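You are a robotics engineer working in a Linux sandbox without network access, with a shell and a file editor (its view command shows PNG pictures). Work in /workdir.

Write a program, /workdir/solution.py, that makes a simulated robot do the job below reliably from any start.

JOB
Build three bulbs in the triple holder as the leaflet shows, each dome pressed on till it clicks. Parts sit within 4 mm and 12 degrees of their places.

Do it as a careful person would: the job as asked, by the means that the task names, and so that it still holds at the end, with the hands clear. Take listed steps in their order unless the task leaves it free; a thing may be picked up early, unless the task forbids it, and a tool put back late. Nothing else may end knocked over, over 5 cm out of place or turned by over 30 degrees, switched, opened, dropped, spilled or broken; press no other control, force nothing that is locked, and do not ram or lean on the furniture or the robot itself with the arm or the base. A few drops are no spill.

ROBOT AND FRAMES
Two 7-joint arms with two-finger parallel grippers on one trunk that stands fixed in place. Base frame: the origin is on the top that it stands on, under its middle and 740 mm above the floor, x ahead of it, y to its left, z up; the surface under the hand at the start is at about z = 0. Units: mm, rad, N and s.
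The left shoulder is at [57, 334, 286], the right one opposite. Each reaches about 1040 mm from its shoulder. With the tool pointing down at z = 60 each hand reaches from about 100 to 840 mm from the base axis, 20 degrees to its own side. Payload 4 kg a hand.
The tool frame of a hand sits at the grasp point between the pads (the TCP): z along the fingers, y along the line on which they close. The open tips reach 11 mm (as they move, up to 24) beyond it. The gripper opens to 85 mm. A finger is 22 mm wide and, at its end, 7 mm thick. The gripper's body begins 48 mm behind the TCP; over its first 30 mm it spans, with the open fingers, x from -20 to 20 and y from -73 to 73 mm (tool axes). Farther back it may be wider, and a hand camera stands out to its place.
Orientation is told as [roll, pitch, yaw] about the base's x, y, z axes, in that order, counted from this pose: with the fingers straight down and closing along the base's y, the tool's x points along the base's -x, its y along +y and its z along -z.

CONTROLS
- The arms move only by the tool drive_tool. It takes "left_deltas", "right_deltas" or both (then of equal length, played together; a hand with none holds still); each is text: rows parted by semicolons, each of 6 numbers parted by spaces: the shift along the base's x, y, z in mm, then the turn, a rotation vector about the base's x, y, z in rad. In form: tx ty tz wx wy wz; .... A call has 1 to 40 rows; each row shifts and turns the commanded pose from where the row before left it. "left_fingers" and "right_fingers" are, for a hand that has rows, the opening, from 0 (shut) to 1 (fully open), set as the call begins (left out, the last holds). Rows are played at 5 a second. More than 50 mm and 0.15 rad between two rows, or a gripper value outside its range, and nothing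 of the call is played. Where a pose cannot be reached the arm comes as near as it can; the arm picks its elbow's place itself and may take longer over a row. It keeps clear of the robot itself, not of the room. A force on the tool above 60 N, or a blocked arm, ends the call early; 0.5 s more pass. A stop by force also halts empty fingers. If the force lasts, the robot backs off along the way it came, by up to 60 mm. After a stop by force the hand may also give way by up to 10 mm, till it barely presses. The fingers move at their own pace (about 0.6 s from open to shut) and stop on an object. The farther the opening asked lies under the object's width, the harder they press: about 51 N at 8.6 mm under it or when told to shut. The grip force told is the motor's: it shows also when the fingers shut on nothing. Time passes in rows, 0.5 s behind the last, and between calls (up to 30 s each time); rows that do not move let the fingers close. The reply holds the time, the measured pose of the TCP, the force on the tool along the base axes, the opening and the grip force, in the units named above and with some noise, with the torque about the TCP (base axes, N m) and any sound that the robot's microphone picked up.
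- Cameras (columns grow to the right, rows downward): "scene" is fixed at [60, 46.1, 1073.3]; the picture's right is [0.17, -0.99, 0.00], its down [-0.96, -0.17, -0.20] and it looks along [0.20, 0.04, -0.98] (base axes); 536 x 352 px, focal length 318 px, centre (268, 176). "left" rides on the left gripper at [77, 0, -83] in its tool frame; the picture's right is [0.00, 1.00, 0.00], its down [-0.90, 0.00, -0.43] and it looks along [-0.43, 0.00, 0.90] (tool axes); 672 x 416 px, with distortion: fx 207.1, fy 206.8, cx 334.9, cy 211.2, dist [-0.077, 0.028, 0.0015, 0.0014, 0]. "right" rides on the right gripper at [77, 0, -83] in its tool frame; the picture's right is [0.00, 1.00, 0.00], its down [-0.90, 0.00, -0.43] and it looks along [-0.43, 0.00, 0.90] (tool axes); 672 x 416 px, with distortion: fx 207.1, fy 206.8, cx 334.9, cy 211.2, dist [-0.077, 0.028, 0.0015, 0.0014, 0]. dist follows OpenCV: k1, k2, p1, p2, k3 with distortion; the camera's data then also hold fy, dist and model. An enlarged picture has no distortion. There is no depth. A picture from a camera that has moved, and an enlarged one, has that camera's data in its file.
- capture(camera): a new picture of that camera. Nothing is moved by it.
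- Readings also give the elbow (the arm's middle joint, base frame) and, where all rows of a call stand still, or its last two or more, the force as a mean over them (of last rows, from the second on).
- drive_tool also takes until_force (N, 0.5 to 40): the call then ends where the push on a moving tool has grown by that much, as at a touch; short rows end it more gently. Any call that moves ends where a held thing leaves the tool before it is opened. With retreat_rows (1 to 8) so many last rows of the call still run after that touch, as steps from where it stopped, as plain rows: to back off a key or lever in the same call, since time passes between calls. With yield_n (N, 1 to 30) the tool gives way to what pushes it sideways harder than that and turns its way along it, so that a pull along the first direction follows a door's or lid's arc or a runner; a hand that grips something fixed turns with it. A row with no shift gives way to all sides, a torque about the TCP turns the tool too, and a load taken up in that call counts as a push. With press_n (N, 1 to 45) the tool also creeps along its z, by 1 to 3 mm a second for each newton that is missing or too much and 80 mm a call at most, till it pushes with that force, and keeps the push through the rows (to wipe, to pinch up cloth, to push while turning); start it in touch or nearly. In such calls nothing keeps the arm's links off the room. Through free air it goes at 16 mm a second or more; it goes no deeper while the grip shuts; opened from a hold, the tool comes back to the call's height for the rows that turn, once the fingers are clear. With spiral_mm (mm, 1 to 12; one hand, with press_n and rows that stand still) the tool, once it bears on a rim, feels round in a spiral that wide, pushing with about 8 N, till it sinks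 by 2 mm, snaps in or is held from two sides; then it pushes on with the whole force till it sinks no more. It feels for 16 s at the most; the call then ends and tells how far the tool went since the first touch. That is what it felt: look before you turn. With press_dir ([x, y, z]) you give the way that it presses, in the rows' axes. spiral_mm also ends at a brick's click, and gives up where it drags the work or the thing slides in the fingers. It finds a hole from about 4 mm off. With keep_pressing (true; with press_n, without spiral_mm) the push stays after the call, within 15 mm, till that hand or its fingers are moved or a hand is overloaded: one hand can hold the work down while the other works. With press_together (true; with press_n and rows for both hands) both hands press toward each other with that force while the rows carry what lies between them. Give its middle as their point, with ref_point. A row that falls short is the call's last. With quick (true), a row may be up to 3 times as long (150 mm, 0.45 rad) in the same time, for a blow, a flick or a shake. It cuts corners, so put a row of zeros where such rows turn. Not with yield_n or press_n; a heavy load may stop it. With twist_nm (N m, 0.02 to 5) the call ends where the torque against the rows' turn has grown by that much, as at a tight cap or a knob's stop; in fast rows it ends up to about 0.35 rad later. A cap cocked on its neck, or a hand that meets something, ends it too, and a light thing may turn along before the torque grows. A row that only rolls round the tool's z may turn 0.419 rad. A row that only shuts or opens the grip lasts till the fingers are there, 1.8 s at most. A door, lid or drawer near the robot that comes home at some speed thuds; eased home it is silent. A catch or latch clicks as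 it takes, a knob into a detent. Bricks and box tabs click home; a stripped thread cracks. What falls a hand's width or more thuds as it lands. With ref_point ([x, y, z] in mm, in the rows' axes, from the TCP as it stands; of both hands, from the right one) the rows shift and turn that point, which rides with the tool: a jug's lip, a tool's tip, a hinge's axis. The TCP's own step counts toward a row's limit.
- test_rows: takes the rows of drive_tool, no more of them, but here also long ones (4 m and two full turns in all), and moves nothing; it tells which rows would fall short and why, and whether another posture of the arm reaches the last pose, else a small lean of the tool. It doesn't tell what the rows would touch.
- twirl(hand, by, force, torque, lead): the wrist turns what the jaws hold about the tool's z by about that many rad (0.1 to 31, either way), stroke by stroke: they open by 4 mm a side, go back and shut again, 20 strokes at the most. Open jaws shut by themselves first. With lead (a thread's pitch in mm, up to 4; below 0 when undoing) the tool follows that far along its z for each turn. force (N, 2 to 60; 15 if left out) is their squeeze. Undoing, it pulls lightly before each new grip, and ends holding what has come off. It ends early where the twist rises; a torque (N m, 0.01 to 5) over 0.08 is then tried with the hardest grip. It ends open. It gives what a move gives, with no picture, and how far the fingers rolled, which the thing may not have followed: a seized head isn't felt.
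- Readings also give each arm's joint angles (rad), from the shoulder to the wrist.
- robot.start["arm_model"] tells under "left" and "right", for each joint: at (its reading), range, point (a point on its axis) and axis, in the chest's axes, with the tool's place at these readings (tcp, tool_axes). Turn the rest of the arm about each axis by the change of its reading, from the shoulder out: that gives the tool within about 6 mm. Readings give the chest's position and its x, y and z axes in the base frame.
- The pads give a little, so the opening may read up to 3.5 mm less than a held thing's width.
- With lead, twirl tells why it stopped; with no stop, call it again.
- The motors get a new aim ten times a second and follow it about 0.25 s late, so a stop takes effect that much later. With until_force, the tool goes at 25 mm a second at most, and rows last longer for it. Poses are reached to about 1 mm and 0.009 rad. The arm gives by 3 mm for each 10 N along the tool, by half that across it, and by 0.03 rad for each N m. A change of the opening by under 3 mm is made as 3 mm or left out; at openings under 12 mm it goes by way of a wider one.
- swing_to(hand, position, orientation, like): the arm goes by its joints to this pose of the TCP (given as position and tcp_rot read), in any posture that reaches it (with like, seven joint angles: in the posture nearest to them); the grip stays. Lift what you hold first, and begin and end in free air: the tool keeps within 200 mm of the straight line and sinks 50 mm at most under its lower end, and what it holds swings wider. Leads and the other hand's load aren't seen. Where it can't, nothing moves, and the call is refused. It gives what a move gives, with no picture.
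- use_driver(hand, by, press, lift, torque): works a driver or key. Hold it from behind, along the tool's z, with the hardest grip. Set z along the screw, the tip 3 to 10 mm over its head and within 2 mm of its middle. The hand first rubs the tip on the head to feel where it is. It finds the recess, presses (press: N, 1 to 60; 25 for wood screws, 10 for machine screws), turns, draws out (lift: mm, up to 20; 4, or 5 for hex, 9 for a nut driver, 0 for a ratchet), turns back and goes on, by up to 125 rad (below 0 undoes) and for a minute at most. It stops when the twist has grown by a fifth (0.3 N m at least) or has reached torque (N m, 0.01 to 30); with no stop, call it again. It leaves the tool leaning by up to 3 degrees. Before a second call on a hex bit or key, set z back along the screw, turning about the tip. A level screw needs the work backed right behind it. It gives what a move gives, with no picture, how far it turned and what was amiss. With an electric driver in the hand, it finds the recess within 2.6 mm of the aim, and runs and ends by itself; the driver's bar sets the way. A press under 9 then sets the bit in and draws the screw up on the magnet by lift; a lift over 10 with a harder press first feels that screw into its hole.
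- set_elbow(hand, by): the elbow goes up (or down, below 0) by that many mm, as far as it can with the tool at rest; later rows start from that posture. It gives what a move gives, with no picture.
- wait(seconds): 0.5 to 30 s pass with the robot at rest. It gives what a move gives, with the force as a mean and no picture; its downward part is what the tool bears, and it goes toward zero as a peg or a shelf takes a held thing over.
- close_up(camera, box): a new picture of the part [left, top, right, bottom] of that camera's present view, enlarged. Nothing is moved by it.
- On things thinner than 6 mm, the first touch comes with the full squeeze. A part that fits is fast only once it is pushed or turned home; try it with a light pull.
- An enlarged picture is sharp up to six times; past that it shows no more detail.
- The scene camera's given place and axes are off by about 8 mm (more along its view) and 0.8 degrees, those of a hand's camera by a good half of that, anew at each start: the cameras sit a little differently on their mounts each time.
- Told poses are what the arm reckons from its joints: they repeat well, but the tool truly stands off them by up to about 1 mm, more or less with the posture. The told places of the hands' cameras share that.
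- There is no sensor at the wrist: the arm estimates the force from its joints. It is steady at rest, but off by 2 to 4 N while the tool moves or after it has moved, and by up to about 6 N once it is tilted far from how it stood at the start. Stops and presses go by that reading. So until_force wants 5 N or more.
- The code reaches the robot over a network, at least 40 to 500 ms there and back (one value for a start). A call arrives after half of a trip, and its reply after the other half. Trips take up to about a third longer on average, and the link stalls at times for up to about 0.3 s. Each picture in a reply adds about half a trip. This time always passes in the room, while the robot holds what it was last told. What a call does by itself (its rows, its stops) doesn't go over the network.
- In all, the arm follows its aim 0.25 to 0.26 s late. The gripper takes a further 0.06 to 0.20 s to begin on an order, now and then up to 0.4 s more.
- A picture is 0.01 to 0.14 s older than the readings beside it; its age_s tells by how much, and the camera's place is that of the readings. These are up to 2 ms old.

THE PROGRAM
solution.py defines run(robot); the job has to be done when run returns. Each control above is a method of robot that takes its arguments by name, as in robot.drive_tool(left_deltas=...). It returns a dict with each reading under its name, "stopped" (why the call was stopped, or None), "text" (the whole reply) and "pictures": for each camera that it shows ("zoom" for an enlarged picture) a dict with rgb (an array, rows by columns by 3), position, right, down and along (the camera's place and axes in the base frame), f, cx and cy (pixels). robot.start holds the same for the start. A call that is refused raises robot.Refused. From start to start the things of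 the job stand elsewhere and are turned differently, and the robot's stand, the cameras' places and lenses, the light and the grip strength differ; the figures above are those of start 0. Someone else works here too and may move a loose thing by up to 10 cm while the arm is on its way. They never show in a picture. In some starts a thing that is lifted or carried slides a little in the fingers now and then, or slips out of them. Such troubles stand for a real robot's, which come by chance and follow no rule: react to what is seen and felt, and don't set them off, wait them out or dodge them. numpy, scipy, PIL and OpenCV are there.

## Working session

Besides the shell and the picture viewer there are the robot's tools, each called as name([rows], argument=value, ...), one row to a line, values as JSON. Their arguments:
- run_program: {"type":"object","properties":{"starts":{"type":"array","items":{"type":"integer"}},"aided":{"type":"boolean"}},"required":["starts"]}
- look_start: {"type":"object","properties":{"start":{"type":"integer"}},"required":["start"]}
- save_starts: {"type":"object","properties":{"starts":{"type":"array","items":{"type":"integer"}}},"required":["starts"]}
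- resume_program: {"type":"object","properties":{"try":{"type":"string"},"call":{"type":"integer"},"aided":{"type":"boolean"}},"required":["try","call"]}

Start 0 reads:
clock: 0.0
left_position: [470.7, 271.6, 321.6]
left_tcp_rot: [0.0, -0.002, 0.002]
left_ft_force: [0.0, 0.0, 0.0]
left_wrist_torque: [0.0, 0.0, 0.0]
left_finger_gap: 85.2
left_finger_force: 0.0
left_joint angles: [-0.599, 0.473, -1.154, 1.487, 0.433, 1.459, 2.58]
left_elbow: [209.0, 442.9, 662.8]
right_position: [498.1, -217.4, 292.3]
right_tcp_rot: [0.0, 0.0, 0.0]
right_ft_force: [0.0, 0.0, 0.0]
right_wrist_torque: [0.0, 0.0, 0.0]
right_finger_gap: 85.2
right_finger_force: 0.1
right_joint angles: [-0.33, 0.518, -0.946, 1.438, 0.421, 1.398, 2.515]
right_elbow: [251.2, -403.9, 654.0]
chest position: [-0.1, -0.1, 285.7]
chest axes: [[1.0, 0.0004, 0.0], [-0.0004, 1.0, 0.0], [0.0, 0.0, 1.0]]
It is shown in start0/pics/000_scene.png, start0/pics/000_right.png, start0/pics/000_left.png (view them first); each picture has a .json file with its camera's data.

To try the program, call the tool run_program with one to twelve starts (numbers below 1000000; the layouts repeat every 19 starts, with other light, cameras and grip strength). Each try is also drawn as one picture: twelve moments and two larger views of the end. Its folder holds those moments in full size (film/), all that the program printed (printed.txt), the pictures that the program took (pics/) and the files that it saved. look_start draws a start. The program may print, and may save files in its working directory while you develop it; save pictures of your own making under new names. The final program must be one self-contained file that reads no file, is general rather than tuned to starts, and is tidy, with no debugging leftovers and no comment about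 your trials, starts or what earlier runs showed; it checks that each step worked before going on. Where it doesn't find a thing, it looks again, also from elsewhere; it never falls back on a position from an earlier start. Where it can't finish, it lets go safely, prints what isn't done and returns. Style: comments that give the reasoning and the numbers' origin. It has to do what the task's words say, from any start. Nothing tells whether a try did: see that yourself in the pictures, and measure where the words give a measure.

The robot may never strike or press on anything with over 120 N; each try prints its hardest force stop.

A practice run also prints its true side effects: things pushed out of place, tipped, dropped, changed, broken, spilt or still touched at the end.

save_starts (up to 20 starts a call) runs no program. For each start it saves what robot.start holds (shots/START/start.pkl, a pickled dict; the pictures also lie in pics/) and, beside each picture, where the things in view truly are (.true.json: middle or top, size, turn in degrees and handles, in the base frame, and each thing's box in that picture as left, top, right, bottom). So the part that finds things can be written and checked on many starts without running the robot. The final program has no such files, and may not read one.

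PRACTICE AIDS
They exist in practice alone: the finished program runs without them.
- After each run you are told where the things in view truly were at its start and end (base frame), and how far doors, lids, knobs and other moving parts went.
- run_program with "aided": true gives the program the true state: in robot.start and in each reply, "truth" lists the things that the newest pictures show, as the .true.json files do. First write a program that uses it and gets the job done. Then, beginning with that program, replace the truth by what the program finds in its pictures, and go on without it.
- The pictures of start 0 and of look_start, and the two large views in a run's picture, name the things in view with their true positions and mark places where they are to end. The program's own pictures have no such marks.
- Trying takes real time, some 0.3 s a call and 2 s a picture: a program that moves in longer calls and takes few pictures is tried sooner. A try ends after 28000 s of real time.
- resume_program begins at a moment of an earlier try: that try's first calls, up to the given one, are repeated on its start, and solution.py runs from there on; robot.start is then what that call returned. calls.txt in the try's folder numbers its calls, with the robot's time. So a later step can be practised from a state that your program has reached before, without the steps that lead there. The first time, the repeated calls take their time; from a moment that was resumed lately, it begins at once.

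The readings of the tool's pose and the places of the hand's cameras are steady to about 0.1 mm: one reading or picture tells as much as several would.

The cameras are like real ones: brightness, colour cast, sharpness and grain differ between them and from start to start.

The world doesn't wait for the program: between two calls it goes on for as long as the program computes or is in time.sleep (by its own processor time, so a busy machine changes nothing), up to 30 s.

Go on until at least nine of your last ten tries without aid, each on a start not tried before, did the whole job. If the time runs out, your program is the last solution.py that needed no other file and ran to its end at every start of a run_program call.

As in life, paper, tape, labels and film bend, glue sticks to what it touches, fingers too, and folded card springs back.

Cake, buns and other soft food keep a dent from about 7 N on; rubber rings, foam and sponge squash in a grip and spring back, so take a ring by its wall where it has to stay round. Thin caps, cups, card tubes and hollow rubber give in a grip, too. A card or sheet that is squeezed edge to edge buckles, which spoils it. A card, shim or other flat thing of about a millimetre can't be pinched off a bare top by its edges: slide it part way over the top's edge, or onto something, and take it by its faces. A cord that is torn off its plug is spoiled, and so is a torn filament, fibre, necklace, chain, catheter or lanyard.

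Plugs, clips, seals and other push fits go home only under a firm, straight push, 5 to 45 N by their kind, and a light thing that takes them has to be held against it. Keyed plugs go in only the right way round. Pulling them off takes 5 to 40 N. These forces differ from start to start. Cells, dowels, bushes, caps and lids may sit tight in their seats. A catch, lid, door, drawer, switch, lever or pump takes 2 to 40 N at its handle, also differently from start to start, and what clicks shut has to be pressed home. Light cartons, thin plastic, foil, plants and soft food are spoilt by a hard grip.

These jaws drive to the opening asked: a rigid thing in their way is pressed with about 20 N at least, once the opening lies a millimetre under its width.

```bash
cd /workdir; ls -laR . | head -50; cat start0/pics/*.json; nproc; free -g; python3 -c "import cv2, scipy, numpy; print(cv2.__version__, scipy.__version__, numpy.__version__)"; python3 --version
```

```text
.:
total 16
drwxr-xr-x  4 agent agent 4096 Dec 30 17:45 .
drwxr-xr-x 22 root  root  4096 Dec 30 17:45 ..
drwxr-xr-x  2 agent agent 4096 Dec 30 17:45 pics
drwxr-xr-x  3 agent agent 4096 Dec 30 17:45 start0

./pics:
total 8
drwxr-xr-x 2 agent agent 4096 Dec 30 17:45 .
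drwxr-xr-x 4 agent agent 4096 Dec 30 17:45 ..

./start0:
total 12
drwxr-xr-x 3 agent agent 4096 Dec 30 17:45 .
drwxr-xr-x 4 agent agent 4096 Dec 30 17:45 ..
drwxr-xr-x 2 agent agent 4096 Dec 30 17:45 pics

./start0/pics:
total 1060
drwxr-xr-x 2 agent agent   4096 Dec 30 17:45 .
drwxr-xr-x 3 agent agent   4096 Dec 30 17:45 ..
-rw-r--r-- 1 agent agent    266 Jan  1  1970 000_left.json
-rw-r--r-- 1 agent agent 367896 Jan  1  1970 000_left.png
-rw-r--r-- 1 agent agent    269 Jan  1  1970 000_right.json
-rw-r--r-- 1 agent agent 387990 Jan  1  1970 000_right.png
-rw-r--r-- 1 agent agent    193 Jan  1  1970 000_scene.json
-rw-r--r-- 1 agent agent 304710 Jan  1  1970 000_scene.png
{"position": [393.8, 271.1, 404.1], "right": [-0.002, 1.0, -0.001], "down": [0.902, 0.0022, 0.4317], "along": [0.4317, -0.0001, -0.902], "f": 207.1, "cx": 334.9, "cy": 211.2, "fy": 206.8, "dist": [-0.077, 0.028, 0.0015, 0.0014, 0], "model": "radial", "age_s": 0.024}{"position": [420.4, -217.0, 375.4], "right": [-0.0006, 1.0, -0.001], "down": [0.9029, 0.001, 0.4299], "along": [0.4299, -0.0006, -0.9029], "f": 207.1, "cx": 334.9, "cy": 211.2, "fy": 206.8, "dist": [-0.077, 0.028, 0.0015, 0.0014, 0], "model": "radial", "age_s": 0.048}{"position": [60.0, 46.1, 1073.3], "right": [0.1722, -0.9851, 0.0], "down": [-0.9642, -0.1685, -0.2048], "along": [0.2018, 0.0353, -0.9788], "f": 317.7, "cx": 268.0, "cy": 176.0, "age_s": 0.09}2
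               total        used        free      shared  buff/cache   available
Mem:               3           0           3           0           0           3
Swap:              0           0           0
4.12.0 1.16.1 2.3.5
Python 3.13.15
```

View /workdir/start0/pics/000_scene.png

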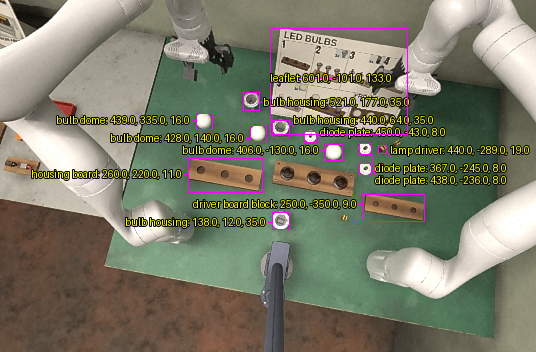

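View /workdir/start0/pics/000_right.png

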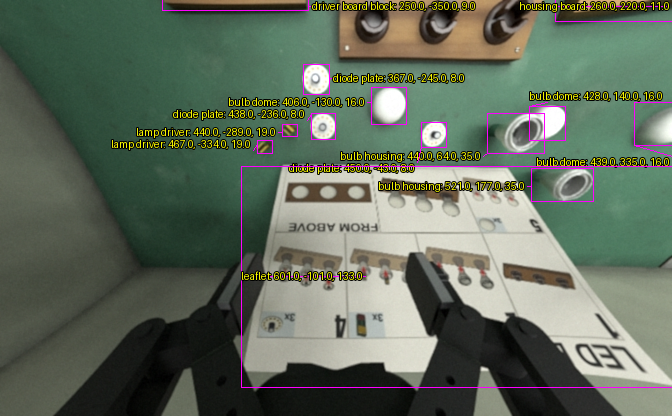

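View /workdir/start0/pics/000_left.png

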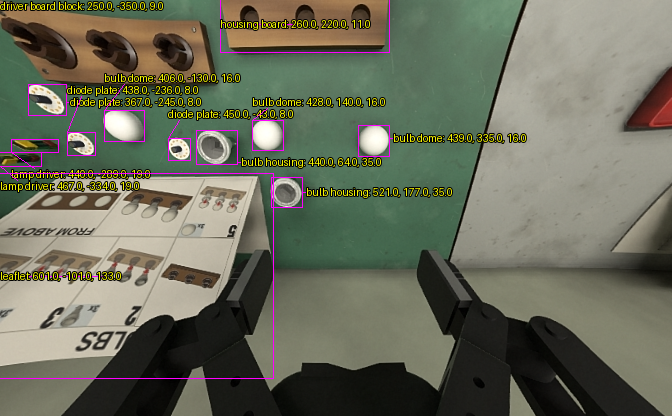

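save_starts(starts=[0,1,2,3,4,5,6,7,8,9,10,11,12,13,14,15,16,17,18])

```text
shots/0: start.pkl, pics/000_scene.true.json, pics/000_right.true.json, pics/000_left.true.json
shots/1: start.pkl, pics/000_scene.true.json, pics/000_right.true.json, pics/000_left.true.json
shots/2: start.pkl, pics/000_scene.true.json, pics/000_right.true.json, pics/000_left.true.json
shots/3: start.pkl, pics/000_scene.true.json, pics/000_right.true.json, pics/000_left.true.json
shots/4: start.pkl, pics/000_scene.true.json, pics/000_right.true.json, pics/000_left.true.json
shots/5: start.pkl, pics/000_scene.true.json, pics/000_right.true.json, pics/000_left.true.json
shots/6: start.pkl, pics/000_scene.true.json, pics/000_right.true.json, pics/000_left.true.json
shots/7: start.pkl, pics/000_scene.true.json, pics/000_right.true.json, pics/000_left.true.json
shots/8: start.pkl, pics/000_scene.true.json, pics/000_right.true.json, pics/000_left.true.json
shots/9: start.pkl, pics/000_scene.true.json, pics/000_right.true.json, pics/000_left.true.json
shots/10: start.pkl, pics/000_scene.true.json, pics/000_right.true.json, pics/000_left.true.json
shots/11: start.pkl, pics/000_scene.true.json, pics/000_right.true.json, pics/000_left.true.json
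shots/12: start.pkl, pics/000_scene.true.json, pics/000_right.true.json, pics/000_left.true.json
shots/13: start.pkl, pics/000_scene.true.json, pics/000_right.true.json, pics/000_left.true.json
shots/14: start.pkl, pics/000_scene.true.json, pics/000_right.true.json, pics/000_left.true.json
shots/15: start.pkl, pics/000_scene.true.json, pics/000_right.true.json, pics/000_left.true.json
shots/16: start.pkl, pics/000_scene.true.json, pics/000_right.true.json, pics/000_left.true.json
shots/17: start.pkl, pics/000_scene.true.json, pics/000_right.true.json, pics/000_left.true.json
shots/18: start.pkl, pics/000_scene.true.json, pics/000_right.true.json, pics/000_left.true.json
```

look_start(start=1)

```text
clock: 0.0
left_position: [538.4, 73.9, 307.9]
left_tcp_rot: [0.0, 0.0, 0.002]
left_ft_force: [0.0, 0.0, 0.0]
left_wrist_torque: [0.0, 0.0, 0.0]
left_finger_gap: 85.2
left_finger_force: 0.1
left_joint angles: [0.236, 0.63, -0.531, 1.049, 0.302, 1.532, 2.45]
left_elbow: [299.9, 279.0, 628.0]
right_position: [411.5, -355.6, 281.4]
right_tcp_rot: [-0.002, 0.0, 0.002]
right_ft_force: [0.0, 0.0, 0.0]
right_wrist_torque: [0.0, 0.0, 0.0]
right_finger_gap: 85.2
right_finger_force: 0.1
right_joint angles: [-2.244, -0.756, -1.319, 1.77, -0.728, 1.593, -2.147]
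right_elbow: [235.1, -94.9, 588.0]
chest position: [0.0, 0.0, 285.5]
chest axes: [[1.0, 0.0004, 0.0], [-0.0004, 1.0, 0.0], [0.0, 0.0, 1.0]]
pictures: runs/002_start1/pics/000_scene.png, runs/002_start1/pics/000_right.png, runs/002_start1/pics/000_left.png
```

```bash
cd /workdir; ls -R shots/0 runs; cat shots/0/pics/000_scene.true.json; echo; python3 -c "
import pickle
s=pickle.load(open('shots/0/start.pkl','rb'))
for k,v in s.items():
    if k=='pictures':
        for c,p in v.items(): print(c,{a:(b.shape if a=='rgb' else b) for a,b in p.items()})
    else: print(k,':',v)
"
```

```text
runs:
002_start1

runs/002_start1:
pics

runs/002_start1/pics:
000_left.json
000_left.png
000_right.json
000_right.png
000_scene.json
000_scene.png

shots/0:
pics
start.pkl

shots/0/pics:
000_left.json
000_left.png
000_left.true.json
000_right.json
000_right.png
000_right.true.json
000_scene.json
000_scene.png
000_scene.true.json
{"time_s": 0.0, "things": [{"name": "bulb housing", "centre": [440.0, 64.0, 35.0], "size": [54.0, 54.0, 70.0], "yaw": 79.0, "tilt": 0, "foot_top_z": [0.0, 71.0], "box": [272, 120, 289, 137]}, {"name": "lamp driver", "centre": [440.0, -289.0, 19.0], "size": [16.0, 10.0, 38.0], "yaw": -134.0, "tilt": 0, "foot_top_z": [0.0, 38.0], "box": [378, 145, 386, 153]}, {"name": "diode plate", "centre": [450.0, -43.0, 8.0], "size": [42.0, 42.0, 16.0], "yaw": -94.0, "tilt": 0, "foot_top_z": [0.0, 16.0], "box": [304, 131, 316, 142]}, {"name": "bulb housing", "centre": [138.0, 12.0, 35.0], "size": [54.0, 54.0, 70.0], "yaw": -98.0, "tilt": 0, "foot_top_z": [0.0, 71.0], "box": [272, 212, 289, 229]}, {"name": "lamp driver", "centre": [467.0, -334.0, 19.0], "size": [16.0, 10.0, 38.0], "yaw": -51.0, "tilt": 0, "foot_top_z": [0.0, 38.0]}, {"name": "diode plate", "centre": [367.0, -245.0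, 8.0], "size": [42.0, 42.0, 16.0], "yaw": -12.0, "tilt": 0, "foot_top_z": [0.0, 16.0], "box": [359, 163, 371, 175]}, {"name": "bulb housing", "centre": [521.0, 177.0, 35.0], "size": [54.0, 54.0, 70.0], "yaw": -133.0, "tilt": 0, "foot_top_z": [0.0, 71.0], "box": [243, 92, 259, 110]}, {"name": "diode plate", "centre": [438.0, -236.0, 8.0], "size": [42.0, 42.0, 16.0], "yaw": 152.0, "tilt": 0, "foot_top_z": [0.0, 16.0], "box": [359, 143, 371, 154]}, {"name": "bulb dome", "centre": [406.0, -130.0, 16.0], "size": [54.0, 54.0, 32.0], "yaw": 134.0, "tilt": 0, "foot_top_z": [0.0, 32.0], "box": [325, 144, 342, 160]}, {"name": "bulb dome", "centre": [428.0, 140.0, 16.0], "size": [54.0, 54.0, 32.0], "yaw": -179.0, "tilt": 0, "foot_top_z": [0.0, 32.0], "box": [250, 125, 266, 141]}, {"name": "bulb dome", "centre": [439.0, 335.0, 16.0], "size": [54.0, 54.0, 32.0], "yaw": 93.0, "tilt": 0, "foot_top_z": [0.0, 32.0], "box": [196, 113, 212, 129]}, {"name": "leaflet", "centre": [601.0, -101.0, 133.0], "size": [420.0, 193.0, 265.0], "yaw": -91.0, "tilt": 0, "foot_top_z": [0.0, 265.0], "box": [270, 28, 407, 134]}, {"name": "housing board", "centre": [260.0, 220.0, 11.0], "size": [240.0, 70.0, 22.0], "yaw": -90.0, "tilt": 0, "foot_top_z": [0.0, 22.0], "box": [188, 158, 262, 192]}, {"name": "driver board block", "centre": [250.0, -350.0, 9.0], "size": [190.0, 56.0, 18.0], "yaw": -90.0, "tilt": 0, "foot_top_z": [0.0, 18.0], "box": [363, 194, 424, 221]}]}
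stopped : None
text : clock: 0.0
left_position: [470.7, 271.6, 321.6]
left_tcp_rot: [0.0, -0.002, 0.002]
left_ft_force: [0.0, 0.0, 0.0]
left_wrist_torque: [0.0, 0.0, 0.0]
left_finger_gap: 85.2
left_finger_force: 0.0
left_joint angles: [-0.599, 0.473, -1.154, 1.487, 0.433, 1.459, 2.58]
left_elbow: [209.0, 442.9, 662.8]
right_position: [498.1, -217.4, 292.3]
right_tcp_rot: [0.0, 0.0, 0.0]
right_ft_force: [0.0, 0.0, 0.0]
right_wrist_torque: [0.0, 0.0, 0.0]
right_finger_gap: 85.2
right_finger_force: 0.1
right_joint angles: [-0.33, 0.518, -0.946, 1.438, 0.421, 1.398, 2.515]
right_elbow: [251.2, -403.9, 654.0]
chest position: [-0.1, -0.1, 285.7]
chest axes: [[1.0, 0.0004, 0.0], [-0.0004, 1.0, 0.0], [0.0, 0.0, 1.0]]
clock : 0.0
left_position : [470.7, 271.6, 321.6]
left_tcp_rot : [0.0, -0.002, 0.002]
left_ft_force : [0.0, 0.0, 0.0]
left_wrist_torque : [0.0, 0.0, 0.0]
left_finger_gap : 85.2
left_finger_force : 0.0
left_joint angles : [-0.599, 0.473, -1.154, 1.487, 0.433, 1.459, 2.58]
left_elbow : [209.0, 442.9, 662.8]
right_position : [498.1, -217.4, 292.3]
right_tcp_rot : [0.0, 0.0, 0.0]
right_ft_force : [0.0, 0.0, 0.0]
right_wrist_torque : [0.0, 0.0, 0.0]
right_finger_gap : 85.2
right_finger_force : 0.1
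right_joint angles : [-0.33, 0.518, -0.946, 1.438, 0.421, 1.398, 2.515]
right_elbow : [251.2, -403.9, 654.0]
chest position : [-0.1, -0.1, 285.7]
chest axes : [[1.0, 0.0004, 0.0], [-0.0004, 1.0, 0.0], [0.0, 0.0, 1.0]]
scene {'position': array([  60. ,   46.1, 1073.3]), 'right': array([ 0.1722, -0.9851,  0.    ]), 'down': array([-0.9642, -0.1685, -0.2048]), 'along': array([ 0.2018,  0.0353, -0.9788]), 'f': 317.7, 'cx': 268.0, 'cy': 176.0, 'age_s': 0.09, 'rgb': (352, 536, 3)}
right {'position': array([ 420.4, -217. ,  375.4]), 'right': array([-6.e-04,  1.e+00, -1.e-03]), 'down': array([0.9029, 0.001 , 0.4299]), 'along': array([ 4.299e-01, -6.000e-04, -9.029e-01]), 'f': 207.1, 'cx': 334.9, 'cy': 211.2, 'fy': 206.8, 'dist': array([-0.077 ,  0.028 ,  0.0015,  0.0014,  0.    ]), 'model': 'radial', 'age_s': 0.048, 'rgb': (416, 672, 3)}
left {'position': array([393.8, 271.1, 404.1]), 'right': array([-0.002,  1.   , -0.001]), 'down': array([0.902 , 0.0022, 0.4317]), 'along': array([ 4.317e-01, -1.000e-04, -9.020e-01]), 'f': 207.1, 'cx': 334.9, 'cy': 211.2, 'fy': 206.8, 'dist': array([-0.077 ,  0.028 ,  0.0015,  0.0014,  0.    ]), 'model': 'radial', 'age_s': 0.024, 'rgb': (416, 672, 3)}
arm_model : {'left': {'at': [-0.59952, 0.47351, -1.15401, 1.48754, 0.43302, 1.45927, 2.58029], 'range': [[-3.05433, 3.05433], [-2.19911, 2.19911], [-3.05433, 3.05433], [0.03491, 2.53073], [-3.05433, 3.05433], [-2.04204, 2.04204], [-3.05433, 3.05433]], 'point': [[60.0, 330.0, -128.3], [57.0, 334.4, 0.0], [132.6, 393.8, 187.3], [208.9, 442.9, 377.2], [381.6, 327.7, 356.9], [470.7, 271.6, 345.3], [470.8, 271.3, 177.8]], 'axis': [[0.0, 0.0, -1.0], [-0.5642, 0.8257, 0.0], [0.3765, 0.2573, 0.89], [0.4436, 0.7933, -0.417], [0.8418, -0.5284, -0.1098], [0.5317, 0.847, 0.0001], [0.0013, -0.0007, -1.0]], 'slides':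 [False, False, False, False, False, False, False], 'tcp': [471.0, 271.2, 35.8], 'tool_axes': [[-1.0, -0.0007, -0.0013], [-0.0007, 1.0, -0.0007], [0.0013, -0.0007, -1.0]]}, 'right': {'at': [-0.33057, 0.51871, -0.94667, 1.43902, 0.42062, 1.39783, 2.51572], 'range': [[-3.05433, 3.05433], [-2.19911, 2.19911], [-3.05433, 3.05433], [0.03491, 2.53073], [-3.05433, 3.05433], [-2.04204, 2.04204], [-3.05433, 3.05433]], 'point': [[60.0, -330.0, -128.3], [58.3, -335.1, 0.0], [154.8, -375.0, 182.7], [250.4, -403.8, 368.0], [413.8, -278.7, 334.5], [498.3, -217.5, 316.2], [498.1, -217.4, 148.7]], 'axis': [[0.0, 0.0, 1.0], [0.3245, 0.9459, 0.0], [-0.4689, 0.1609, -0.8685], [-0.477, 0.7814, 0.4023], [-0.7985, -0.5765, 0.173], [-0.5853, 0.8108, 0.0001], [0.0008, 0.0004, 1.0]], 'slides': [False, False, False, False, False, False, False], 'tcp': [498.0, -217.5, 6.7], 'tool_axes': [[-1.0, 0.0005, 0.0008], [0.0005, 1.0, -0.0004], [-0.0008, -0.0004, -1.0]]}}
```

View /workdir/runs/002_start1/pics/000_scene.png

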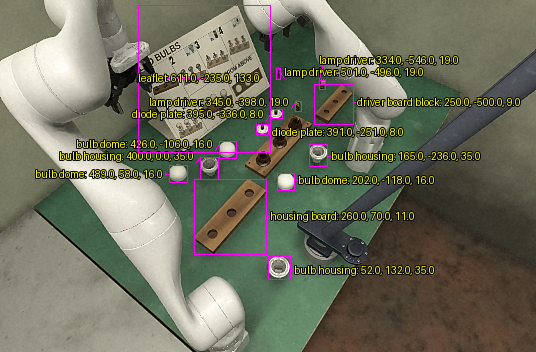

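```bash
cd /workdir; mkdir -p tmp; cat > tmp/sheet.py <<'E'
import pickle,json,numpy as np,cv2
ims=[]
for s in range(19):
    st=pickle.load(open(f'shots/{s}/start.pkl','rb'))
    im=st['pictures']['scene']['rgb'].copy()
    cv2.putText(im,str(s),(5,25),0,0.9,(255,255,0),2)
    ims.append(im)
    print('==',s,'L',st['left_position'],'R',st['right_position'],'cam',st['pictures']['scene']['position'],st['pictures']['scene']['f'],im.shape, st['pictures']['left']['f'], st['chest position'])
    th={}
    for c in ('scene','left','right'):
        for t in json.load(open(f'shots/{s}/pics/000_{c}.true.json'))['things']:
            th[(t['name'],tuple(t['centre']))]=t
    names=sorted(set(k[0] for k in th))
    for n in names:
        print('   ',n,[ (int(t['centre'][0]),int(t['centre'][1]),int(t['centre'][2]),int(t['yaw']),t['tilt']) for k,t in th.items() if k[0]==n])
ims.append(np.zeros_like(ims[0]))
for k in range(0,20,9):
    sub=ims[k:k+9]
    while len(sub)<9: sub.append(np.zeros_like(ims[0]))
    cv2.imwrite(f'tmp/sheet{k}.png',np.vstack([np.hstack(sub[i:i+3]) for i in (0,3,6)])[...,::-1])
E
python3 tmp/sheet.py
```

```text
== 0 L [470.7, 271.6, 321.6] R [498.1, -217.4, 292.3] cam [  60.    46.1 1073.3] 317.7 (352, 536, 3) 207.1 [-0.1, -0.1, 285.7]
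    bulb dome [(406, -130, 16, 134, 0), (428, 140, 16, -179, 0), (439, 335, 16, 93, 0)]
    bulb housing [(440, 64, 35, 79, 0), (138, 12, 35, -98, 0), (521, 177, 35, -133, 0)]
    diode plate [(450, -43, 8, -94, 0), (367, -245, 8, -12, 0), (438, -236, 8, 152, 0)]
    driver board block [(250, -350, 9, -90, 0)]
    housing board [(260, 220, 11, -90, 0)]
    lamp driver [(440, -289, 19, -134, 0), (467, -334, 19, -51, 0)]
    leaflet [(601, -101, 133, -91, 0)]
== 1 L [538.4, 73.9, 307.9] R [411.5, -355.6, 281.4] cam [-92.9 388.2 895.8] 353.3 (352, 536, 3) 207.1 [0.0, 0.0, 285.5]
    bulb dome [(426, -106, 16, 19, 0), (202, -118, 16, 94, 0), (489, 58, 16, -146, 0)]
    bulb housing [(400, 0, 35, -109, 0), (52, 132, 35, 32, 0), (165, -236, 35, -46, 0)]
    diode plate [(391, -251, 8, 105, 0), (395, -336, 8, 154, 0)]
    driver board block [(250, -500, 9, -90, 0)]
    housing board [(260, 70, 11, -90, 0)]
    lamp driver [(501, -496, 19, -33, 0), (345, -398, 19, 173, 0), (334, -546, 19, 46, 0)]
    leaflet [(611, -235, 133, -96, 0)]
== 2 L [366.2, 86.7, 329.2] R [459.4, -290.3, 259.0] cam [  -8.7 -281.7 1099.5] 409.5 (352, 536, 3) 207.1 [0.1, 0.2, 285.7]
    bulb dome [(140, -139, 16, 12, 0), (399, -60, 16, 37, 0), (357, 179, 16, -132, 0)]
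    bulb housing [(310, 2, 35, -120, 0), (177, 21, 35, 93, 0), (452, 129, 35, 21, 0)]
    diode plate [(454, -289, 8, -146, 0), (515, -414, 8, -128, 0), (483, -513, 8, 96, 0)]
    driver board block [(250, -450, 9, -90, 0)]
    housing board [(260, 120, 11, -90, 0)]
    lamp driver [(395, -189, 19, 12, 0), (145, -254, 19, 145, 0), (212, -200, 19, -28, 0)]
    leaflet [(609, -116, 133, -90, 0)]
== 3 L [425.2, 173.0, 261.9] R [412.7, -203.2, 338.4] cam [-113.5  -67.5 1110.3] 410.0 (352, 536, 3) 207.1 [0.1, 0.0, 285.9]
    bulb dome [(379, 225, 16, -44, 0), (289, 244, 16, 108, 0), (68, 100, 16, -35, 0)]
    bulb housing [(322, 115, 35, -149, 0), (301, -17, 35, -121, 0), (90, -130, 35, -99, 0)]
    diode plate [(289, -551, 8, -122, 0), (368, -380, 8, 11, 0), (130, -639, 8, 142, 0)]
    housing board [(210, 70, 11, -90, 0)]
    lamp driver [(362, -178, 19, 25, 0), (175, -168, 19, 163, 0), (389, -513, 19, 178, 0)]
    leaflet [(538, -178, 133, -92, 0)]
== 4 L [415.5, 196.7, 308.6] R [448.7, -100.4, 296.4] cam [  49.3   -8.8 1125.7] 398.3 (352, 536, 3) 207.1 [-0.2, 0.1, 285.9]
    bulb dome [(358, 250, 16, -24, 0), (423, 111, 16, -117, 0), (415, -74, 16, -19, 0)]
    bulb housing [(86, 131, 35, -51, 0), (195, 20, 35, -34, 0), (196, -120, 35, -46, 0)]
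    diode plate [(449, -274, 8, -143, 0), (414, -185, 8, 20, 0), (416, -485, 8, 124, 0)]
    housing board [(260, 120, 11, -90, 0)]
    lamp driver [(168, -272, 19, 132, 0), (356, -514, 19, -44, 0), (429, -398, 19, 135, 0)]
    leaflet [(606, -87, 133, -89, 0)]
== 5 L [413.3, 201.9, 283.2] R [431.2, -160.5, 251.5] cam [-115.3   54.  1104.4] 483.6 (352, 536, 3) 207.1 [0.1, -0.0, 286.0]
    bulb dome [(456, -195, 16, 84, 0), (445, -34, 16, -171, 0), (430, 421, 16, 86, 0)]
    bulb housing [(482, 253, 35, 3, 0), (232, -5, 35, 10, 0), (130, -51, 35, 160, 0)]
    diode plate [(399, -116, 8, 102, 0), (323, -307, 8, 160, 0), (108, -216, 8, -58, 0)]
    driver board block [(250, -350, 9, -90, 0)]
    housing board [(260, 220, 11, -90, 0)]
    lamp driver [(416, -355, 19, -82, 0), (354, -468, 19, -12, 0)]
    leaflet [(611, -189, 133, -92, 0)]
== 6 L [427.0, 506.9, 267.1] R [376.0, 14.5, 292.8] cam [-126.5  233.2 1166.6] 375.8 (352, 536, 3) 207.1 [0.0, 0.2, 285.9]
    bulb dome [(111, -117, 16, -27, 0), (374, 183, 16, 17, 0), (406, -19, 16, 112, 0)]
    bulb housing [(299, 410, 35, -126, 0), (47, 150, 35, -128, 0), (164, 102, 35, -73, 0)]
    diode plate [(315, -526, 8, -169, 0), (196, -166, 8, 41, 0), (331, -264, 8, 117, 0)]
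    housing board [(263, 271, 11, -95, 0)]
    lamp driver [(400, -300, 19, 17, 0), (410, -226, 19, 5, 0), (344, -393, 19, 14, 0)]
    leaflet [(588, -141, 133, -90, 0)]
    tray [(370, 850, 14, -90, 0)]
== 7 L [516.1, 325.0, 283.9] R [444.0, -120.1, 334.0] cam [  74.7  174.9 1077. ] 467.1 (352, 536, 3) 207.1 [0.1, -0.0, 285.8]
    bulb dome [(388, 391, 16, -104, 0), (171, 101, 16, -132, 0), (346, 65, 16, -176, 0)]
    bulb housing [(352, 222, 35, 172, 0), (425, -116, 35, 94, 0), (159, -22, 35, -126, 0)]
    diode plate [(161, -212, 8, -27, 0), (359, -340, 8, 0, 0), (435, -310, 8, 2, 0)]
    housing board [(260, 170, 11, -90, 0)]
    lamp driver [(390, -178, 19, 48, 0), (155, -92, 19, -45, 0), (311, -426, 19, -110, 0)]
    leaflet [(627, -51, 133, -89, 0)]
== 8 L [463.1, 422.1, 350.8] R [455.5, -63.7, 258.2] cam [-557.9 1048.9 1329.4] 483.6 (352, 536, 3) 207.1 [-0.1, 0.1, 285.6]
    bulb dome [(68, 165, 16, -110, 0), (422, -214, 16, -139, 0), (537, 74, 16, 100, 0)]
    bulb housing [(383, 158, 35, 59, 0), (445, 284, 35, -93, 0), (139, -4, 35, -158, 0)]
    diode plate [(396, -325, 8, -152, 0), (390, -447, 8, 30, 0), (137, -248, 8, 70, 0)]
    housing board [(224, 62, 11, -114, 0)]
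    lamp driver [(353, -249, 19, 119, 0), (316, -409, 19, -47, 0)]
    leaflet [(593, -264, 133, -87, 0)]
== 9 L [454.5, 68.8, 283.7] R [442.6, -315.7, 300.2] cam [ 104.4 -233.5 1059.6] 483.6 (352, 536, 3) 207.1 [-0.0, -0.2, 285.7]
    bulb dome [(310, -268, 16, 175, 0), (236, 94, 16, -118, 0), (119, 163, 16, -28, 0)]
    bulb housing [(237, -101, 35, 102, 0), (378, -57, 35, 127, 0), (333, 57, 35, -73, 0)]
    diode plate [(408, -460, 8, -122, 0), (662, -100, 8, 66, 0), (533, -522, 8, 105, 0)]
    driver board block [(495, -354, 9, -45, 0)]
    housing board [(99, 57, 11, -45, 0)]
    lamp driver [(320, -354, 19, 143, 0), (670, -245, 19, -144, 0), (572, -134, 19, -77, 0)]
    leaflet [(492, 154, 133, -39, 0)]
== 10 L [441.9, 316.3, 348.9] R [454.4, -67.3, 284.9] cam [ -41.3  260.9 1112.8] 321.7 (352, 536, 3) 207.1 [-0.1, 0.1, 285.7]
    bulb dome [(509, 173, 16, 56, 0), (445, -2, 16, 179, 0), (362, 444, 16, -6, 0)]
    bulb housing [(82, 194, 35, 109, 0), (346, 157, 35, 96, 0), (233, 36, 35, -179, 0)]
    diode plate [(202, -134, 8, -142, 0), (379, -453, 8, 53, 0), (415, -204, 8, 152, 0)]
    driver board block [(250, -350, 9, -90, 0)]
    housing board [(260, 220, 11, -90, 0)]
    lamp driver [(483, -365, 19, 2, 0), (208, -485, 19, -18, 0), (375, -295, 19, 60, 0)]
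    leaflet [(603, -150, 133, -90, 0)]
== 11 L [497.2, 478.6, 271.8] R [375.6, -26.4, 314.7] cam [-101.8    7.8 1070. ] 483.6 (352, 536, 3) 207.1 [0.1, -0.1, 285.7]
    bulb dome [(355, 405, 16, 0, 0), (245, 524, 16, 157, 0), (533, 353, 16, -177, 0)]
    bulb housing [(461, 68, 35, 45, 0), (96, 108, 35, 42, 0), (197, -30, 35, -25, 0)]
    diode plate [(233, -109, 8, 174, 0), (416, -230, 8, -16, 0), (448, -101, 8, -95, 0)]
    driver board block [(250, -250, 9, -90, 0)]
    housing board [(260, 320, 11, -90, 0)]
    lamp driver [(132, -217, 19, 21, 0), (90, -139, 19, -95, 0), (110, -92, 19, -6, 0)]
    leaflet [(623, 17, 133, -89, 0)]
== 12 L [453.1, 78.7, 305.2] R [507.2, -364.3, 290.5] cam [  13.9  148.1 1051.4] 379.5 (352, 536, 3) 207.1 [-0.2, 0.2, 285.8]
    bulb dome [(400, -125, 16, 4, 0), (509, 61, 16, 96, 0), (515, 216, 16, 55, 0)]
    bulb housing [(175, -48, 35, -160, 0), (311, 193, 35, 71, 0), (404, -228, 35, 6, 0)]
    diode plate [(431, -377, 8, -2, 0), (96, -167, 8, 38, 0), (331, -546, 8, 124, 0)]
    driver board block [(250, -450, 9, -90, 0)]
    housing board [(275, 140, 11, -69, 0)]
    lamp driver [(220, -286, 19, 141, 0), (367, -404, 19, -23, 0), (454, -469, 19, 142, 0)]
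    leaflet [(587, -282, 133, -88, 0)]
== 13 L [429.1, 166.0, 359.5] R [470.3, -272.5, 334.8] cam [-175.5  371.5  814.1] 376.1 (352, 536, 3) 207.1 [-0.0, -0.0, 285.8]
    bulb dome [(139, -175, 16, -163, 0), (567, 119, 16, 75, 0), (348, 150, 16, 173, 0)]
    bulb housing [(454, 59, 35, -58, 0), (160, -19, 35, 135, 0), (175, 214, 35, -25, 0)]
    diode plate [(393, -145, 8, -159, 0), (366, -531, 8, -52, 0), (179, -383, 8, -101, 0)]
    driver board block [(250, -450, 9, -90, 0)]
    housing board [(260, 120, 11, -90, 0)]
    lamp driver [(377, -226, 19, -164, 0), (377, -285, 19, 157, 0), (373, -464, 19, 143, 0)]
    leaflet [(577, -224, 133, -85, 0)]
== 14 L [435.5, 148.0, 251.9] R [464.0, -282.8, 259.2] cam [ 118.   133.4 1030.4] 393.2 (352, 536, 3) 207.1 [0.1, 0.0, 285.9]
    bulb dome [(377, 178, 16, 46, 0), (432, -15, 16, -160, 0), (105, -26, 16, 175, 0)]
    bulb housing [(70, 99, 35, 46, 0), (181, -129, 35, 149, 0), (411, -105, 35, -148, 0)]
    diode plate [(395, -304, 8, -15, 0), (397, -186, 8, -93, 0), (360, -394, 8, 78, 0)]
    driver board block [(250, -450, 9, -90, 0)]
    housing board [(260, 120, 11, -90, 0)]
    lamp driver [(188, -351, 19, -140, 0), (356, -452, 19, -46, 0), (349, -510, 19, 76, 0)]
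    leaflet [(616, -174, 133, -93, 0)]
== 15 L [459.3, -22.8, 361.4] R [514.8, -505.3, 284.0] cam [-278.7  335.7  839.7] 483.6 (352, 536, 3) 207.1 [0.0, -0.2, 285.8]
    bulb dome [(371, -189, 16, -91, 0), (435, 201, 16, 161, 0), (358, 68, 16, -166, 0)]
    bulb housing [(135, -18, 35, -171, 0), (142, -120, 35, 139, 0), (189, 74, 35, -55, 0)]
    diode plate [(142, -205, 8, 121, 0), (344, -424, 8, -149, 0), (376, -272, 8, 85, 0)]
    driver board block [(200, -450, 9, -90, 0)]
    lamp driver [(147, -269, 19, -168, 0), (61, -256, 19, 34, 0)]
    leaflet [(542, -157, 133, -86, 0)]
== 16 L [434.7, 150.1, 340.2] R [467.3, -277.7, 338.5] cam [-115.8   36.3 1178.3] 360.6 (352, 536, 3) 207.1 [0.0, -0.1, 285.7]
    bulb dome [(383, 59, 16, 153, 0), (282, 292, 16, 146, 0), (304, 192, 16, 86, 0)]
    bulb housing [(174, 264, 35, 69, 0), (324, -35, 35, -17, 0), (22, -152, 35, -121, 0)]
    diode plate [(270, -552, 8, -164, 0), (328, -477, 8, -171, 0), (380, -645, 8, -5, 0)]
    housing board [(210, 70, 11, -90, 0)]
    lamp driver [(89, -603, 19, 39, 0), (272, -453, 19, 44, 0), (350, -331, 19, 41, 0)]
    leaflet [(573, -227, 133, -90, 0)]
== 17 L [430.1, 162.4, 338.5] R [530.5, -239.2, 265.8] cam [ -30.1 -143.2 1115.8] 405.6 (352, 536, 3) 207.1 [-0.1, -0.1, 285.8]
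    bulb dome [(111, -5, 16, 178, 0), (130, -84, 16, -91, 0), (346, 17, 16, -126, 0)]
    bulb housing [(36, 201, 35, 115, 0), (370, 158, 35, 13, 0), (170, -198, 35, -65, 0)]
    diode plate [(19, -221, 8, -104, 0), (391, -459, 8, 9, 0)]
    driver board block [(200, -400, 9, -90, 0)]
    housing board [(210, 170, 11, -90, 0)]
    lamp driver [(322, -222, 19, -77, 0), (344, -172, 19, -153, 0), (297, -402, 19, 166, 0)]
    leaflet [(505, -174, 133, -90, 0)]
== 18 L [424.8, 418.3, 259.5] R [376.1, -11.2, 289.6] cam [-137.    83.9 1144.3] 388.6 (352, 536, 3) 207.1 [0.0, 0.0, 285.8]
    bulb dome [(384, -53, 16, -148, 0), (368, 95, 16, -162, 0), (87, -73, 16, -151, 0)]
    bulb housing [(384, 224, 35, 95, 0), (204, 365, 35, -11, 0), (112, 77, 35, -19, 0)]
    diode plate [(94, -153, 8, -90, 0), (329, -393, 8, 48, 0), (171, -584, 8, 27, 0)]
    housing board [(210, 170, 11, -90, 0)]
    lamp driver [(389, -311, 19, -102, 0), (347, -447, 19, 58, 0), (270, -303, 19, -29, 0)]
    leaflet [(570, -101, 133, -88, 0)]
```

View /workdir/tmp/sheet0.png

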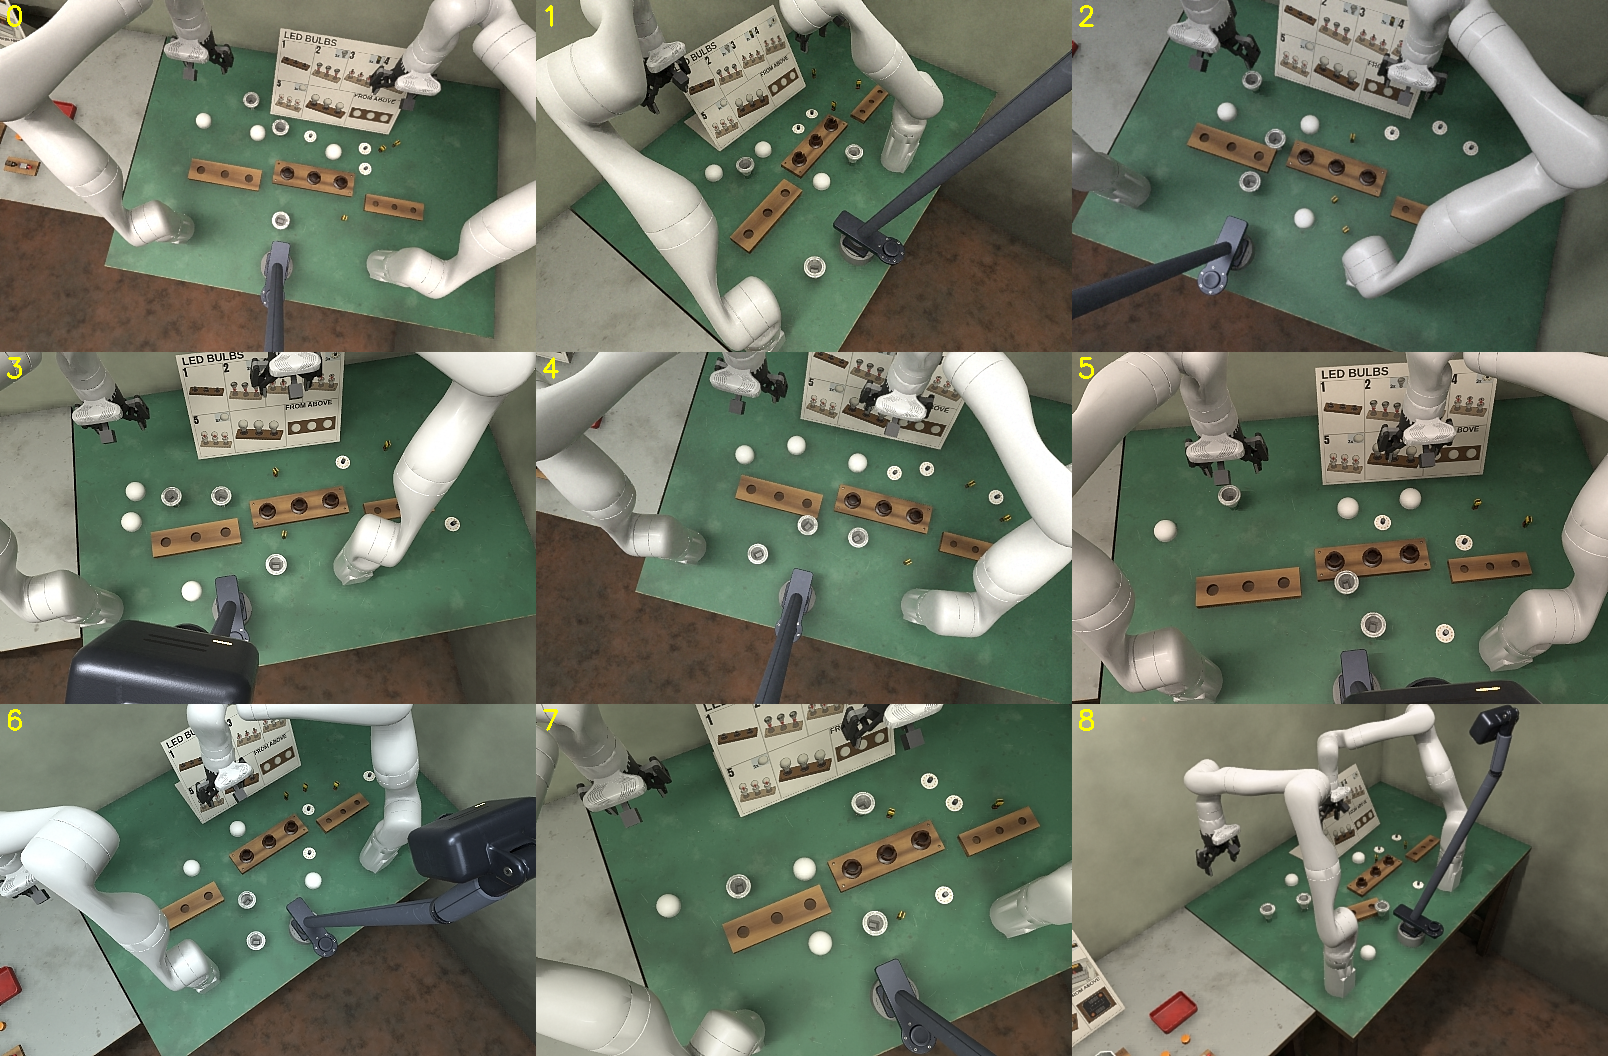

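View /workdir/tmp/sheet9.png

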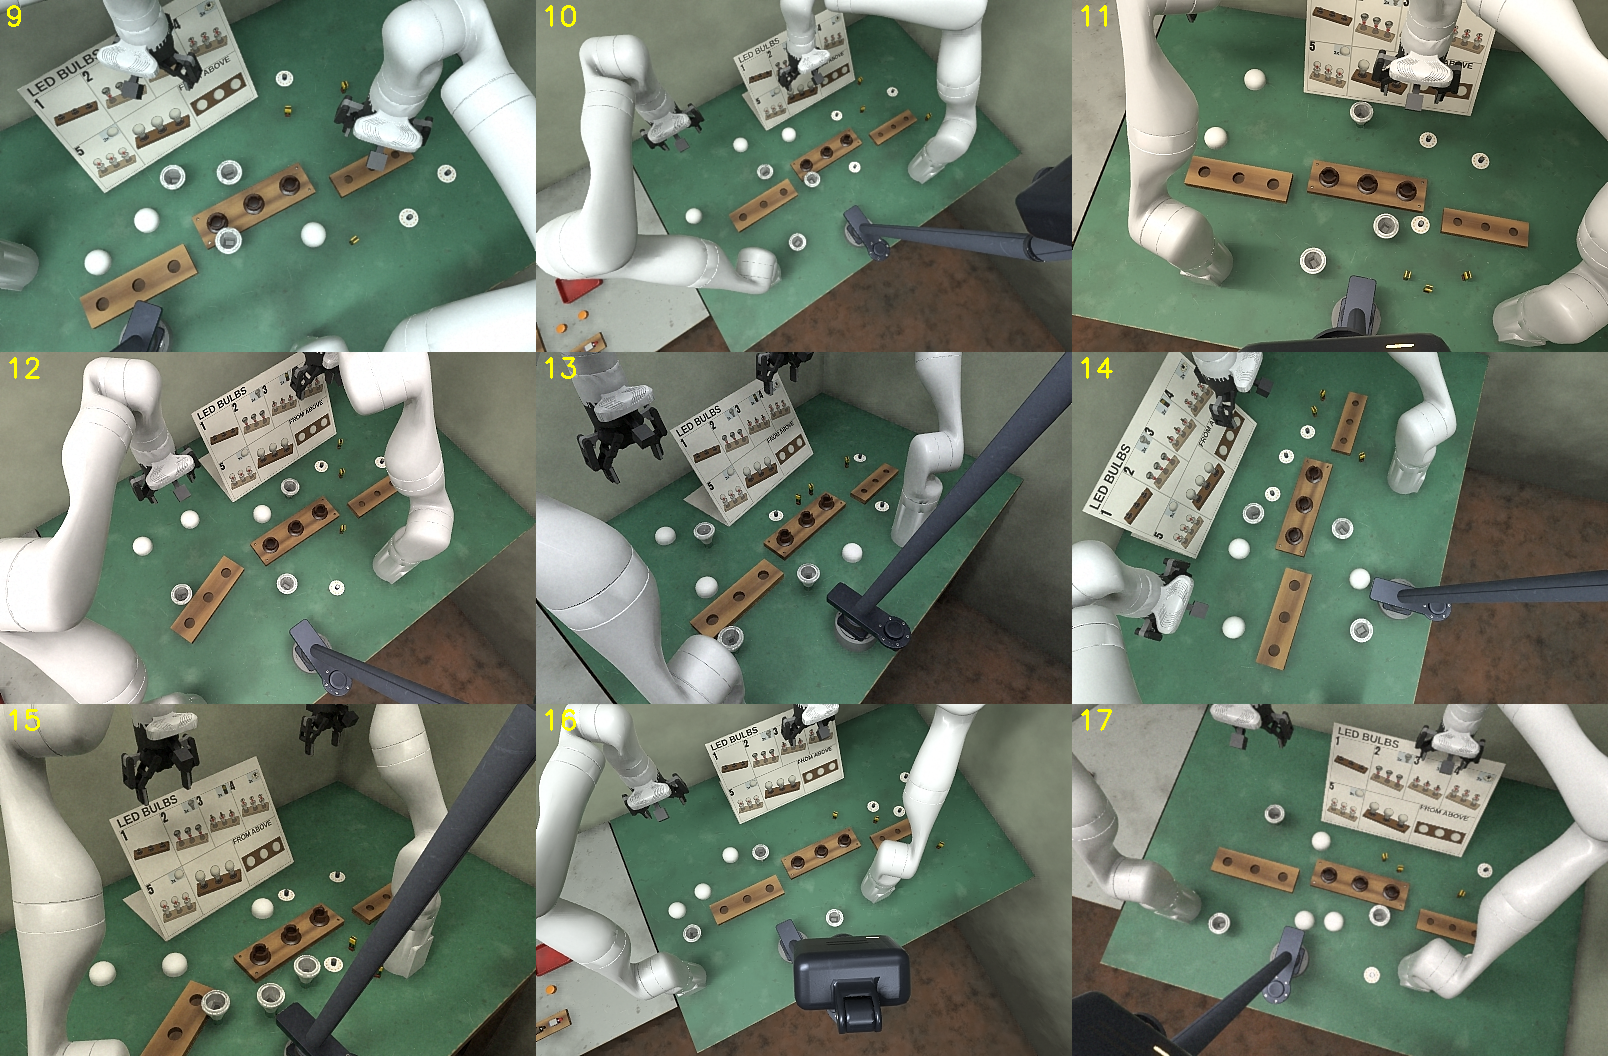

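```bash
cd /workdir; cat > solution.py <<'E'
import numpy as np, cv2, pickle
from scipy.spatial.transform import Rotation as Rot

def save(r, name):
    for c,p in r['pictures'].items():
        cv2.imwrite(f'{name}_{c}.png', p['rgb'][...,::-1])

def move(robot, cur, hand, pos, rv=(0,0,0), **kw):
    p=np.array(cur[hand+'_position']); d=np.array(pos)-p
    n=int(max(np.ceil(np.linalg.norm(d)/40),np.ceil(np.linalg.norm(rv)/0.12),1))
    row=' '.join(f'{v:.4f}' for v in list(d/n)+list(np.array(rv)/n))
    r=robot.drive_tool(**{hand+'_deltas':';'.join([row]*n)},**kw)
    print(r['text'], list(r['pictures']))
    return r

def run(robot):
    r=robot.start
    r=move(robot,r,'right',(450,-420,320))
    z=robot.close_up(camera='scene',box=[265,20,415,140]); print(z['text']); print({k:(v.shape if k=='rgb' else v) for k,v in z['pictures']['zoom'].items()})
    for b in ([270,40,345,95],[335,45,410,100],[268,80,343,135],[335,85,410,140],[265,155,360,205],[265,110,345,165],[350,130,410,185]):
        z=robot.close_up(camera='scene',box=b)
        print({k:(v.shape if k=='rgb' else v) for k,v in z['pictures']['zoom'].items()})
    r=move(robot,r,'left',(440,64,160))
    z=robot.close_up(camera='left',box=[260,130,410,250]);print({k:(v.shape if k=='rgb' else v) for k,v in z['pictures']['zoom'].items()})
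    r=move(robot,r,'left',(440,200,250))
    r=move(robot,r,'right',(400,-260,200))
    r=move(robot,r,'right',(420,-270,80))
    z=robot.close_up(camera='right',box=[230,100,440,260])
    r=move(robot,r,'right',(330,-70,200))
    r=move(robot,r,'right',(300,-70,120))
    z=robot.close_up(camera='right',box=[200,80,470,260])
E
```

```text
(no output)
```

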